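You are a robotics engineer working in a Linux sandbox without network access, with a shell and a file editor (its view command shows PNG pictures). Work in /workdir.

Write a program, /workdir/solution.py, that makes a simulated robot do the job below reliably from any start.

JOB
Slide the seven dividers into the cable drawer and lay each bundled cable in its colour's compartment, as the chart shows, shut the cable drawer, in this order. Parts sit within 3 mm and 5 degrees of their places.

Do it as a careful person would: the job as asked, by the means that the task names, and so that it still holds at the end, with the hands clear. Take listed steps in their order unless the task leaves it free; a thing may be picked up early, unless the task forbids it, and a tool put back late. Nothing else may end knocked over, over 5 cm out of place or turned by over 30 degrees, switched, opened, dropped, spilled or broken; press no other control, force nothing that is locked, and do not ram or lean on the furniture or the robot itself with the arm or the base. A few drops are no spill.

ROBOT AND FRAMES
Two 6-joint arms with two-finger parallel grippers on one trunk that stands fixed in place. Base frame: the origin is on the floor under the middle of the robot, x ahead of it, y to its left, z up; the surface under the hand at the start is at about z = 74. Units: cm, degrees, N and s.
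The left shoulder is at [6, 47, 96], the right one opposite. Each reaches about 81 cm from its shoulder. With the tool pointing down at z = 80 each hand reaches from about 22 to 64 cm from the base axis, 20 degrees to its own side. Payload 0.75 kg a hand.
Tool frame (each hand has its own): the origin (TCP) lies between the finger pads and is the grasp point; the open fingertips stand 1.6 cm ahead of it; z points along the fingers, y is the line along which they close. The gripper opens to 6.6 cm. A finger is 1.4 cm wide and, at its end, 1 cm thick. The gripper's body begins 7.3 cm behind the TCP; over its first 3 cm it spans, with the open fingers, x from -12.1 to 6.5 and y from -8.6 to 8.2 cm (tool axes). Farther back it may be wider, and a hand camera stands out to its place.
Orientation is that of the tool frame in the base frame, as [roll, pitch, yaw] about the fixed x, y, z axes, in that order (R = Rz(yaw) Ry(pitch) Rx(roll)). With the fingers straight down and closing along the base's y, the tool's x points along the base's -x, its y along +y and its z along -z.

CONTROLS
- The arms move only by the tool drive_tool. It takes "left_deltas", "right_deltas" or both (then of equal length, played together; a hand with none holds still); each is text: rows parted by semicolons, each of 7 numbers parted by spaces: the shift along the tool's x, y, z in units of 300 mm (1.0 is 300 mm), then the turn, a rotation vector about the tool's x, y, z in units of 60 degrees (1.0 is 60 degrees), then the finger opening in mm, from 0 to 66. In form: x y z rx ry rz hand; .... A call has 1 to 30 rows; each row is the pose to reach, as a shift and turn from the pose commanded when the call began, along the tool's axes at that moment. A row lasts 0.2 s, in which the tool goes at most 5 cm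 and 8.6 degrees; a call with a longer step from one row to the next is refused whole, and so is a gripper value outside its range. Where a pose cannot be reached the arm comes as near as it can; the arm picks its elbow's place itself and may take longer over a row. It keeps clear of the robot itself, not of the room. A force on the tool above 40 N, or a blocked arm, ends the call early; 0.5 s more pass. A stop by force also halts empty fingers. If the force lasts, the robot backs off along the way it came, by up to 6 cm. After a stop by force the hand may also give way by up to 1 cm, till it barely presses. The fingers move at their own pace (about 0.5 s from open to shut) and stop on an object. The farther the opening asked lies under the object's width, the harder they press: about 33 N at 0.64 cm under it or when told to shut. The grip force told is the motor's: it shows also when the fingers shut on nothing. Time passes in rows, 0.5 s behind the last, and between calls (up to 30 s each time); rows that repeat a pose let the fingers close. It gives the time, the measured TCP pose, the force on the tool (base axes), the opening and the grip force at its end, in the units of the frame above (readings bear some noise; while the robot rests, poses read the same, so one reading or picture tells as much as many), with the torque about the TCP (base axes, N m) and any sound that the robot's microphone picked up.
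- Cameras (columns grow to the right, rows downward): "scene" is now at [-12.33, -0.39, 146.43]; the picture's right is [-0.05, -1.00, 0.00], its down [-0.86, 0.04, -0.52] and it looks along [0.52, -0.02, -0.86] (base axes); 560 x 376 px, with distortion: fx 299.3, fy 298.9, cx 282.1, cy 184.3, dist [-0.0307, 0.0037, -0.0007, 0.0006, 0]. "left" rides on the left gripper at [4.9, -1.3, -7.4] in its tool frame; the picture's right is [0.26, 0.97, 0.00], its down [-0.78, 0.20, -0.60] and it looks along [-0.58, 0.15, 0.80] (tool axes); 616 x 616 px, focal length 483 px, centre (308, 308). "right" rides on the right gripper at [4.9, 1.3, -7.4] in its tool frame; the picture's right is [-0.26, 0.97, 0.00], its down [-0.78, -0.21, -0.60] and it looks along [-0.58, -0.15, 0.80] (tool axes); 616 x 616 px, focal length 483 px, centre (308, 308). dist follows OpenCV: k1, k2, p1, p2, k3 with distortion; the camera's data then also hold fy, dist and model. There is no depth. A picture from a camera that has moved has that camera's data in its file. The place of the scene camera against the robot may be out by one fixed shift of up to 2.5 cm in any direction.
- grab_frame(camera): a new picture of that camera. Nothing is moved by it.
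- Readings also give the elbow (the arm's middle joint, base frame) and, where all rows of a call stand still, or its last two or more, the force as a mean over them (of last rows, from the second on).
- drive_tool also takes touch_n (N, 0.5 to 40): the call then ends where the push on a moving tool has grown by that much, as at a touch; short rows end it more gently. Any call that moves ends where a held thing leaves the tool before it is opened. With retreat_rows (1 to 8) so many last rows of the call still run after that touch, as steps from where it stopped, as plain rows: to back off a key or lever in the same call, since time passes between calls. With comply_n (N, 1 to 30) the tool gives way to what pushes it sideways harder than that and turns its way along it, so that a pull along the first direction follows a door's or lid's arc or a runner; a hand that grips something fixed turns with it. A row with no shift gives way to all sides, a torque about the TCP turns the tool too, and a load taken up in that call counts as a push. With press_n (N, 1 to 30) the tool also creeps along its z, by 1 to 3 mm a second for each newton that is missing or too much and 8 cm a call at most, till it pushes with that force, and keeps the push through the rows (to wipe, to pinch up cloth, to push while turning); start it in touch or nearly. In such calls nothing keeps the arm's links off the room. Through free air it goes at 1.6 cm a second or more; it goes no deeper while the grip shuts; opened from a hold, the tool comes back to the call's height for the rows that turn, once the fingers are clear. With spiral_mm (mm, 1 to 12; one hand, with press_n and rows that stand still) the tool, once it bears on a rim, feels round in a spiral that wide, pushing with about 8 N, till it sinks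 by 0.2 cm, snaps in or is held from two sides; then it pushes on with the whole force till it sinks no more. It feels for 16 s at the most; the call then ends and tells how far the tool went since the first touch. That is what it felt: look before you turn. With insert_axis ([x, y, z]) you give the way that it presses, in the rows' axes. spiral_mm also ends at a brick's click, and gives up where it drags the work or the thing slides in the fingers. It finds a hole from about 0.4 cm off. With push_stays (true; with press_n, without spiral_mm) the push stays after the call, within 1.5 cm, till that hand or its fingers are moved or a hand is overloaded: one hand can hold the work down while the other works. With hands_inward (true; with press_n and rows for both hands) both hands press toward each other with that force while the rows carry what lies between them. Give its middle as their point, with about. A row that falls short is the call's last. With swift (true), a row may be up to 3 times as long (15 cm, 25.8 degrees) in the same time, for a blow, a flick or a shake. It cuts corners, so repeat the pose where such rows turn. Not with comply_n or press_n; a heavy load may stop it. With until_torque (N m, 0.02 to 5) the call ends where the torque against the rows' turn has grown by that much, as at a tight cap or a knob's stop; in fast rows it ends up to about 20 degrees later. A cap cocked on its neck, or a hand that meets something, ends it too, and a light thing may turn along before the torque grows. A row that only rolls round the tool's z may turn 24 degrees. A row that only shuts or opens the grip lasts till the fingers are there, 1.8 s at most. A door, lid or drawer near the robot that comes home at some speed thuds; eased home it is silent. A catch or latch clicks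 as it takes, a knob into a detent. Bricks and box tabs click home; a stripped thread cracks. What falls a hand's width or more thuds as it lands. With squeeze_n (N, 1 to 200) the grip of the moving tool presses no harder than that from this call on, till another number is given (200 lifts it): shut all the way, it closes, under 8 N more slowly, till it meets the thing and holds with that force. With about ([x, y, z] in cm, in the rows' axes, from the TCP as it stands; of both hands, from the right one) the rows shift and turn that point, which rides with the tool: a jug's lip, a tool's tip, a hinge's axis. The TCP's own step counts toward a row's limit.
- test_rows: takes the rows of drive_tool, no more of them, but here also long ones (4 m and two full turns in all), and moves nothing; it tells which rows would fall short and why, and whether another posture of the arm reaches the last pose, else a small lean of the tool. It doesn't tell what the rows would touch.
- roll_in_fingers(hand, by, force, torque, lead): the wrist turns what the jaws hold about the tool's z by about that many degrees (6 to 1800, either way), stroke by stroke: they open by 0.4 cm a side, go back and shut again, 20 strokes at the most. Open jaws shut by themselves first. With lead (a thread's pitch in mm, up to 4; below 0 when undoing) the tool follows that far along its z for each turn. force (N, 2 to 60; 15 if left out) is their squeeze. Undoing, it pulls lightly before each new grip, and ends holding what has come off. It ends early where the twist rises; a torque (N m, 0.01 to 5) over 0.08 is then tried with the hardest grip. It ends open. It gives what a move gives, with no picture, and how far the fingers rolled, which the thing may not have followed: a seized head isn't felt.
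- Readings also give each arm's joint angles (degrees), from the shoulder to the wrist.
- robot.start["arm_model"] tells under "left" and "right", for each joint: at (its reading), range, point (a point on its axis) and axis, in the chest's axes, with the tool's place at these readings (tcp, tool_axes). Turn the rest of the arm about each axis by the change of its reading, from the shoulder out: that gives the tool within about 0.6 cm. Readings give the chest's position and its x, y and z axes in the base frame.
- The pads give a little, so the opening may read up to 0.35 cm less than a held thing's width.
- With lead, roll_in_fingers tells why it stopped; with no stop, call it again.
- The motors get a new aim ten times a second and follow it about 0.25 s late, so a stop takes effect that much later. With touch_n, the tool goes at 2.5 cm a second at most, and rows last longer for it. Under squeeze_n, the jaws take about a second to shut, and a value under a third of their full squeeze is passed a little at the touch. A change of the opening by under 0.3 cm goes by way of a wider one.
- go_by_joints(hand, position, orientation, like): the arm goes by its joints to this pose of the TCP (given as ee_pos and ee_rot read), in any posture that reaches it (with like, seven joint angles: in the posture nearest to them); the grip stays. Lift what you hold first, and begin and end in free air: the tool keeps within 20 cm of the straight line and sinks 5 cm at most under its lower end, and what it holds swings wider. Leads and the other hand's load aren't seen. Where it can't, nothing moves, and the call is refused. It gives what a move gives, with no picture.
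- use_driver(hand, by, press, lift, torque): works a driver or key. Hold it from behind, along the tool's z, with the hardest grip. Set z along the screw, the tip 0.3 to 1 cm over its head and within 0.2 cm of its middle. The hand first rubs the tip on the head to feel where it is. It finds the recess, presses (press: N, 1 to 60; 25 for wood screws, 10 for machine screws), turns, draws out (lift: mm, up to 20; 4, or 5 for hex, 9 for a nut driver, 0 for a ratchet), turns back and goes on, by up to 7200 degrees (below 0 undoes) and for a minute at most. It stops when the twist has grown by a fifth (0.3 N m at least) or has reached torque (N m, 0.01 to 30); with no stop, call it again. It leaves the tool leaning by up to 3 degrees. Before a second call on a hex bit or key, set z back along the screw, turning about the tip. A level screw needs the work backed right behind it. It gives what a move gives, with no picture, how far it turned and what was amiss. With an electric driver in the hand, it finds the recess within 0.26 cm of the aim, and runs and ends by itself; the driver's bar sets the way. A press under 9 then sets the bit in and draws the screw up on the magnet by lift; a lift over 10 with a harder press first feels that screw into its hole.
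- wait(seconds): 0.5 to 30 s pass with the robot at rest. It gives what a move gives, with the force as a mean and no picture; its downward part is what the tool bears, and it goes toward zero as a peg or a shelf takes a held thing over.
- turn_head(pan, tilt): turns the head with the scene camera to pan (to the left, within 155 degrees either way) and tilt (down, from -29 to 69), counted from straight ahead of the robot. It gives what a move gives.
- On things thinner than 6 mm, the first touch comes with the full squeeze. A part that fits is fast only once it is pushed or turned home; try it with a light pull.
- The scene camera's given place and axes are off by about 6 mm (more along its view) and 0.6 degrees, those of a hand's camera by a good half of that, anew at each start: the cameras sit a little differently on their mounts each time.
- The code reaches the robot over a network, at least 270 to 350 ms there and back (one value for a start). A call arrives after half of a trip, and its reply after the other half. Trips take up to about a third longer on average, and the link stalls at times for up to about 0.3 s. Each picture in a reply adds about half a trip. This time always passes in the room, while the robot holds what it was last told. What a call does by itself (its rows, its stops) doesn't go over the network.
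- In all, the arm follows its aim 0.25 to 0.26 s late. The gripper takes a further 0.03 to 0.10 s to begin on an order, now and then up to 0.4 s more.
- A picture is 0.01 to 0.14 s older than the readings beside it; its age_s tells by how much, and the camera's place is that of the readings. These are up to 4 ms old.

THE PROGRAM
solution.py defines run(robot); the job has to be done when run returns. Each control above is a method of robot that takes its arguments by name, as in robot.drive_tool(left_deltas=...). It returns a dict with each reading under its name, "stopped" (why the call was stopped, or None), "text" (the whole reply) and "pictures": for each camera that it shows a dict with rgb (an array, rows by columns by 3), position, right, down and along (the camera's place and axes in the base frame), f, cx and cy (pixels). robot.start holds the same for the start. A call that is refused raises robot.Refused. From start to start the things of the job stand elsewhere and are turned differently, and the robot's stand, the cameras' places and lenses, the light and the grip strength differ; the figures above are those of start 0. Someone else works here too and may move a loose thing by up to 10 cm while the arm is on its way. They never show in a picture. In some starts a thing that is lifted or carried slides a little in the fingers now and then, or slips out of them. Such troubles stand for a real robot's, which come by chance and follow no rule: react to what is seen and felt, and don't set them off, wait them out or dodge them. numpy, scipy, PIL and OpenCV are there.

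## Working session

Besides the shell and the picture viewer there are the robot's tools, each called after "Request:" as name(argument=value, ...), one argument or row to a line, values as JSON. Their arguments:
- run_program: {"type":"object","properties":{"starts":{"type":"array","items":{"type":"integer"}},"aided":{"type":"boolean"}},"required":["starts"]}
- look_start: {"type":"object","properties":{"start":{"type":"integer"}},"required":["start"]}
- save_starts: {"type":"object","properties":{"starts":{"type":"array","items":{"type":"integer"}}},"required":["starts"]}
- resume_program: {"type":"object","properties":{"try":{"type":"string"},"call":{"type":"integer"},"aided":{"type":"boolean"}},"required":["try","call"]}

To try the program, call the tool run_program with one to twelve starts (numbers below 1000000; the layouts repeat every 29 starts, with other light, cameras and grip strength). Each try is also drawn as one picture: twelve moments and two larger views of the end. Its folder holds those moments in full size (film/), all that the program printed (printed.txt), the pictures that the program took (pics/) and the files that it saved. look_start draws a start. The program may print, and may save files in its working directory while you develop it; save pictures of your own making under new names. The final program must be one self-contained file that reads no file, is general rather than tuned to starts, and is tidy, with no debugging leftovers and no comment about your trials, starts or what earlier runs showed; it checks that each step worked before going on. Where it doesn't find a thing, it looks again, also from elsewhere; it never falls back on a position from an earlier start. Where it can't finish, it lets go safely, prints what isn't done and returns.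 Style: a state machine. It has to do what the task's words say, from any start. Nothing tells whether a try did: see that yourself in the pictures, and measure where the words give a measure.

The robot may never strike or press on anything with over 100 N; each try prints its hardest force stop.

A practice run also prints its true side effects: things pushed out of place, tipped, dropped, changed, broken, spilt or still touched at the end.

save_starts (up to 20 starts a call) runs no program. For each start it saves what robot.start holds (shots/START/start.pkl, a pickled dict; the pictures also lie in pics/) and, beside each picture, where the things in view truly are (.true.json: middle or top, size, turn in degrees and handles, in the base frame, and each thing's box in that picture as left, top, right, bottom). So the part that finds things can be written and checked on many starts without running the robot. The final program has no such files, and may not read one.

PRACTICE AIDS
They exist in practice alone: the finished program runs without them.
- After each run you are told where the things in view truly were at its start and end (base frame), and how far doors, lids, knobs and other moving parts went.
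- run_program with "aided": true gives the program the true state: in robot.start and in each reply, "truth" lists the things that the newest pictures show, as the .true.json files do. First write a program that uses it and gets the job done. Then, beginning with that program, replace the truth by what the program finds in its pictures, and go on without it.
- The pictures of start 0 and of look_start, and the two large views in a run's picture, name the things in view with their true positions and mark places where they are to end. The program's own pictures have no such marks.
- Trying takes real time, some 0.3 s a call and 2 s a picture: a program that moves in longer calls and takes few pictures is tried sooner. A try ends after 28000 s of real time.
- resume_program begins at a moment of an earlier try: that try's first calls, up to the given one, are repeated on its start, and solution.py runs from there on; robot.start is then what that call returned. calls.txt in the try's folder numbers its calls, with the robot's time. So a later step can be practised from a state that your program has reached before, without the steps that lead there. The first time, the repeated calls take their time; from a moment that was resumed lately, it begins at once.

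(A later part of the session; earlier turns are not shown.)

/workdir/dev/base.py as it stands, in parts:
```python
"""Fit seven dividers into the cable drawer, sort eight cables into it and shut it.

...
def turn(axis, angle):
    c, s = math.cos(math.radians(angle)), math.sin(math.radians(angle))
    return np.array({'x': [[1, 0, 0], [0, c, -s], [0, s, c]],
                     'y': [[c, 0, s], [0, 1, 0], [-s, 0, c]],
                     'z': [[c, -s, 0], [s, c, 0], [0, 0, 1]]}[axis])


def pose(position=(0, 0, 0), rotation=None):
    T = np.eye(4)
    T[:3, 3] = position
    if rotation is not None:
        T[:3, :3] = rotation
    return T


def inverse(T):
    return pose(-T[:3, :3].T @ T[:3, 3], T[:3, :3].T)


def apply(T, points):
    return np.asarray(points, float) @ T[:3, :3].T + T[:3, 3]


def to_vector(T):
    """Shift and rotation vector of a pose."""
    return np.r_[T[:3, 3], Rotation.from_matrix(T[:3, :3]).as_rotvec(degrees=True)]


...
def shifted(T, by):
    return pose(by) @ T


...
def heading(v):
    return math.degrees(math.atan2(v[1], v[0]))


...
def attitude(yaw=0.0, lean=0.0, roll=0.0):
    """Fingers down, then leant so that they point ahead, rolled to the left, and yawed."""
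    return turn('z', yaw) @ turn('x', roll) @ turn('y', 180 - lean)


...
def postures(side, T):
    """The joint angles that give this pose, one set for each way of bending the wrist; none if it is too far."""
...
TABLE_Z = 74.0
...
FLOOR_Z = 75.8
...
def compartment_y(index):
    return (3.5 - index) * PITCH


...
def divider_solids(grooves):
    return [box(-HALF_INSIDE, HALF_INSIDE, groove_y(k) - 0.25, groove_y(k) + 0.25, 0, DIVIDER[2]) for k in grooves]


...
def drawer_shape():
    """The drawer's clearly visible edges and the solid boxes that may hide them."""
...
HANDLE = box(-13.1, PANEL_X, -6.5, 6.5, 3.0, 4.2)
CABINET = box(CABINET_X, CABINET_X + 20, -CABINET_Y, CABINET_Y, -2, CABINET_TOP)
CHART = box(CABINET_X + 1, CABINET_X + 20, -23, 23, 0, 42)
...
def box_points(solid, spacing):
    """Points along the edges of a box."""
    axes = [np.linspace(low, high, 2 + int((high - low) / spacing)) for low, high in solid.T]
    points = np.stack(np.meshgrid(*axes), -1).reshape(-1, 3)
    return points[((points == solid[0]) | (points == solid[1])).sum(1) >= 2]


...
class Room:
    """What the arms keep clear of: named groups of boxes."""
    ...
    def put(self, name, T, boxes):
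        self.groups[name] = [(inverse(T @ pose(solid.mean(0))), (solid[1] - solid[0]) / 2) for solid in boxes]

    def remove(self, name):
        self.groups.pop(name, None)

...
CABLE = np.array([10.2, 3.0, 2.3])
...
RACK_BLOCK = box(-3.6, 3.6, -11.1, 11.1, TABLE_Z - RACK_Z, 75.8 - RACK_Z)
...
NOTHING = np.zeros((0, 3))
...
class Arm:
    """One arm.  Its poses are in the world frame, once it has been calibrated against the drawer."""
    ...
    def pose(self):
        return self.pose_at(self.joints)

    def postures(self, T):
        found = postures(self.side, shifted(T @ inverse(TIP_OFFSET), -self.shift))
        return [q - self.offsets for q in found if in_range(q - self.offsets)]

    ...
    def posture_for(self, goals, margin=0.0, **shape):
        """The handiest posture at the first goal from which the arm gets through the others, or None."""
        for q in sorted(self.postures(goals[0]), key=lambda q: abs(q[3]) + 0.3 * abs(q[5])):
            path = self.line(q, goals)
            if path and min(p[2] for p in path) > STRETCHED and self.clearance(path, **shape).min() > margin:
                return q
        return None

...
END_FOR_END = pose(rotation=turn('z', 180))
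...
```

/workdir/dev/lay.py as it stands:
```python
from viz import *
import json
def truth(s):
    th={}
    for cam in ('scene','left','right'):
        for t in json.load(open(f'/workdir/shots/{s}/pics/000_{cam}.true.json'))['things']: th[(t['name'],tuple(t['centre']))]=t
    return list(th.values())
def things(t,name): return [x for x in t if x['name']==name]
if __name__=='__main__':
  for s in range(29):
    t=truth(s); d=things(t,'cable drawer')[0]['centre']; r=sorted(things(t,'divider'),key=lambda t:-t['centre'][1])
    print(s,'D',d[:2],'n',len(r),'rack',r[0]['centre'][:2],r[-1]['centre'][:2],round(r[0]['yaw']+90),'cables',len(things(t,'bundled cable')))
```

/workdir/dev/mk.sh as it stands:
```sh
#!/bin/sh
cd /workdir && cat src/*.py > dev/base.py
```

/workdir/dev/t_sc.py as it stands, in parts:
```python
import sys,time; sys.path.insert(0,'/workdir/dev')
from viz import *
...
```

```bash
cd /workdir && cat > src/i_cables.py <<'E'
# ------------------------------------------------------------------ handling cables

CABLE_Z = TABLE_Z + CABLE[2] / 2
CABLE_BOX = np.array([-CABLE / 2, CABLE / 2])
CABLE_STAND_OFF = pose([0, 0, -5])
LETTING_GO = 0.8

# Ways to hold a cable, the handiest first: (distance from its middle, lean along it).
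HOLDS = sorted(((along, lean) for along in (0, -1.5, -3, 1.5, 3) for lean in (0, 10, 20, 28, 35, 42)),
               key=lambda hold: abs(hold[0]) + abs(hold[1] - 15) / 12)


def cable_grip(hold, roll=0.0, opening=0.0):
    """A hand's pose on a cable, with its lower fingertip just clear of what the cable lies on."""
    along, lean = hold
    height = 0.55 + 0.5 * math.sin(math.radians(lean)) + opening / 2 * abs(math.sin(math.radians(roll)))
    return pose([along, 0, height - CABLE[2] / 2], attitude(0, lean, roll))


def picking(arm, cable, hold, name, margin):
    """How the arm can pick up a cable with this hold: (posture, cable's pose as faced, grip, opening); or None."""
    for roll, opening in ((0, 5.4), (0, 4.4), (12, 4.4), (-12, 4.4), (22, 4.2), (-22, 4.2)):
        for faced in (cable, cable @ END_FOR_END):
            grip = cable_grip(hold, roll, opening)
            goals = [faced @ grip @ CABLE_STAND_OFF, faced @ grip, shifted(faced @ grip @ pose([0, 0, -2]), [0, 0, 2])]
            q = arm.posture_for(goals, margin, gap=opening, load=NOTHING, ignore=(name, 'table'))
            if q is not None:
                return q, faced, grip, opening
    return None


def laying(arm, place, held, drops, width=CABLE[1]):
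    """How the arm can lay a held cable in this place: (posture, the cable's pose when let go); or None."""
    for drop in drops:
        for tip, roll in ((0, 0), (0, 8), (6, 8), (0, 16), (8, 16)):
            let_go = shifted(place, [0, 0, drop]) @ pose(rotation=turn('x', -arm.sign * roll) @ turn('y', -tip))
            goals = [shifted(let_go, [0, 0, rise]) @ inverse(held) for rise in (5.5 - drop, 0)]
            q = arm.posture_for(goals, 0.1, gap=width + LETTING_GO, load=apply(held, box_points(CABLE_BOX, 2.5)))
            if q is not None:
                return q, let_go
    return None


def in_compartment(index):
    """A cable's pose in the drawer's frame."""
    return pose([0, compartment_y(index), CABLE[2] / 2])


DRAWER_DROPS = (0.5, 1.0, 1.5, 2.0, 2.5, 3.0)


E
sh dev/mk.sh; cat > dev/fake.py <<'E'
from viz import *
from lay import truth,things
import pickle
base.log=lambda *a:0
base.dump=lambda *a,**k:0
class R:
    def __init__(s,n): s.start=pickle.load(open(f'/workdir/shots/{n}/start.pkl','rb'))
def world(s,dividers=True):
    t=truth(s); d=things(t,'cable drawer')[0]['centre']; D=pose([d[0]+1.8,d[1],FLOOR_Z]); r=things(t,'divider')
    room=Room(); room.put('drawer',D,drawer_shape()[1]+[HANDLE,CABINET,CHART])
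    RK=pose(np.mean([x['centre'] for x in r],0),turn('z',r[0]['yaw']+90)); room.put('rack',RK,[RACK_BLOCK])
    if dividers: room.put('dividers',D,divider_solids(range(7)))
    C=[pose([*c['centre'][:2],CABLE_Z],turn('z',c['yaw'])) for c in things(t,'bundled cable')]
    for i,c in enumerate(C): room.put(i,c,[CABLE_BOX])
    rb=R(s); return room,D,RK,C,[Arm(rb,x,room) for x in ('left','right')]
E
cat > dev/t_pl.py <<'E'
import sys,time; sys.path.insert(0,'/workdir/dev')
from fake import *
room,D,RK,C,arms=world(0)
for i in range(8): room.remove(i)
room.remove('rack')
for Dx in (55.2,60.2):
  for y in (0,3,6,10,20,35):
    D=pose([Dx,y-3,FLOOR_Z]); room.put('drawer',D,drawer_shape()[1]+[HANDLE,CABINET,CHART]); room.put('dividers',D,divider_solids(range(7)))
    t0=time.time(); o=[]
    for h in HOLDS:
        if h[0] in(0,-1.5):
            l=laying(arms[0],D@in_compartment(3),inverse(cable_grip(h)),DRAWER_DROPS)
            if l: o.append(f'{h[0]}/{h[1]}:{l[1][2,3]-FLOOR_Z-1.15:.1f},{to_vector(l[1])[3]:.0f},{to_vector(l[1])[4]:.0f}')
    print(Dx,y,round(time.time()-t0,1),*o)
E
python3 dev/t_pl.py
```

```text
55.2 0 2.1 0/28:3.0,-8,0 0/35:3.0,-8,0 -1.5/20:3.0,-8,-6 0/42:3.0,0,0 -1.5/28:3.0,-8,0 -1.5/35:3.0,0,0 -1.5/42:3.0,0,0
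55.2 3 2.5 0/20:3.0,-8,0 0/28:2.5,0,0 0/35:3.0,0,0 -1.5/10:3.0,-8,-6 -1.5/20:3.0,-8,0 0/42:3.0,0,0 -1.5/28:2.5,0,0 -1.5/35:3.0,0,0 -1.5/42:3.0,0,0
55.2 6 3.4 0/20:2.5,0,0 0/28:2.5,0,0 0/35:3.0,0,0 -1.5/10:3.0,-8,0 -1.5/20:2.5,0,0 0/42:3.0,0,0 -1.5/28:2.5,0,0 -1.5/35:3.0,0,0 -1.5/42:3.0,0,0
55.2 10 3.7 0/20:2.5,0,0 0/28:2.5,0,0 0/35:3.0,0,0 -1.5/10:2.5,0,0 -1.5/20:2.5,0,0 0/42:3.0,0,0 -1.5/28:2.5,0,0 -1.5/35:3.0,0,0 -1.5/42:3.0,0,0
55.2 20 3.3 0/20:2.5,0,0 0/28:2.5,0,0 0/35:3.0,0,0 -1.5/10:2.5,0,0 -1.5/20:2.5,0,0 0/42:3.0,0,0 -1.5/28:2.5,0,0 -1.5/35:3.0,0,0 -1.5/42:3.0,0,0
55.2 35 6.0 0/20:2.5,0,0 0/28:2.5,0,0 0/35:3.0,0,0 -1.5/10:2.5,0,0 -1.5/20:2.5,0,0 0/42:3.0,0,0 -1.5/28:2.5,0,0 -1.5/35:3.0,0,0 -1.5/42:3.0,0,0
60.2 0 1.2
60.2 3 2.2 0/28:3.0,-8,-6 0/35:3.0,-8,0 0/42:3.0,0,0 -1.5/28:3.0,-8,0 -1.5/35:3.0,-8,0 -1.5/42:3.0,0,0
60.2 6 2.5 0/20:3.0,-8,-6 0/28:3.0,-8,0 0/35:3.0,0,0 -1.5/20:3.0,-8,0 0/42:3.0,0,0 -1.5/28:2.5,0,0 -1.5/35:3.0,0,0 -1.5/42:3.0,0,0
60.2 10 3.2 0/20:3.0,-8,0 0/28:2.5,0,0 0/35:3.0,0,0 -1.5/10:3.0,-8,-6 -1.5/20:2.5,0,0 0/42:3.0,0,0 -1.5/28:2.5,0,0 -1.5/35:3.0,0,0 -1.5/42:3.0,0,0
60.2 20 3.7 0/20:2.5,0,0 0/28:2.5,0,0 0/35:3.0,0,0 -1.5/10:2.5,0,0 -1.5/20:2.5,0,0 0/42:3.0,0,0 -1.5/28:2.5,0,0 -1.5/35:3.0,0,0 -1.5/42:3.0,0,0
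60.2 35 5.6 0/20:2.5,0,0 0/28:2.5,0,0 0/35:3.0,0,0 -1.5/10:2.5,0,0 -1.5/20:2.5,0,0 0/42:3.0,0,0 -1.5/28:2.5,0,0 -1.5/35:3.0,0,0 -1.5/42:3.0,0,0
```

```bash
cd /workdir && cat > dev/t_pl.py <<'E'
import sys,time; sys.path.insert(0,'/workdir/dev')
from fake import *
for s in range(int(sys.argv[1]),29,2):
    room,D,RK,C,arms=world(s); o=[]; t0=time.time()
    for i,c in enumerate(C):
        y=D[1,3]+compartment_y(i); res=None
        for a in arms:
            if a.sign*y<-3: continue
            for h in HOLDS:
                if not res and abs(h[0])<2 and a.postures(D@in_compartment(i)@pose([0,0,3])@cable_grip(h,-a.sign*16)@pose(rotation=turn('y',-8))) and picking(a,c,h,i,.5) and laying(a,D@in_compartment(i),inverse(cable_grip(h)),(1.5,2.5),2.2): res='D'
        if not res:
            for m in (.5,.1):
                p=next(((h,p) for h in HOLDS for a in arms for p in [picking(a,c,h,i,m)] if p),None)
                if p: res='r' if m==.5 else 'tight'; break
        o.append(res or f'NONE{apply(inverse(D),c[:3,3])[:2].round(1)}{heading(c[:3,0]):.0f}')
    print(s,D[:2,3],*o,round(time.time()-t0),flush=True)
E
python3 dev/t_pl.py 0 > /tmp/a.txt & python3 dev/t_pl.py 1 > /tmp/b.txt; wait; cat /tmp/a.txt /tmp/b.txt | sort -n
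```

```text
0 [55.2 -6.5] r r D D D r D r 6
1 [ 55.2 -16.5] D D r D tight D D D 8
2 [55.2 -6.5] D r D D D D r r 1
3 [60.2  8.5] D D D D D r r r 1
4 [ 60.2 -11.5] D NONE[-10.9 -14.2]94 r D D r D NONE[-10.7  19.1]91 21
5 [60.2  8.5] D D D D D r r r 1
6 [60.2  8.5] D D D D D r r NONE[-10.7  19.7]-88 17
7 [55.2 -6.5] D D D D D r D r 1
8 [55.2  3.5] D D D D D r r r 1
9 [55.2 -6.5] D r D D D r D r 1
10 [55.2  3.5] D D D D D r D r 1
11 [55.2 13.5] D D D D D D D r 1
12 [ 60.2 -11.5] D r r D D D D r 1
13 [ 60.2 -11.5] D r r D D r D r 1
14 [55.2 -6.5] D D D D r r D r 1
15 [55.2 13.5] D D D D D D D r 1
16 [55.2 -6.5] D D D D D D NONE[-11.6   2.2]-105 r 17
17 [55.2 -6.5] D r D D r D D D 1
18 [55.2 -6.5] D r D D D r r D 1
19 [55.2  3.5] D D D D D r D r 1
20 [55.2  8.5] D D D D D D D r 1
21 [55.2 -6.5] D r D D D r D r 1
22 [55.2 -6.5] D r D D NONE[-10.7  17.8]88 r D D 14
23 [55.2  3.5] D D D D D r r r 2
24 [60.2  8.5] D D D D D r NONE[-10.7 -13.5]-87 r 9
25 [55.2 -6.5] D r D D r r D D 1
26 [55.2  3.5] D D D D D r D r 1
27 [ 60.2 -11.5] D r r D D D D r 1
28 [55.2 -6.5] D r D D r r D D 0
```

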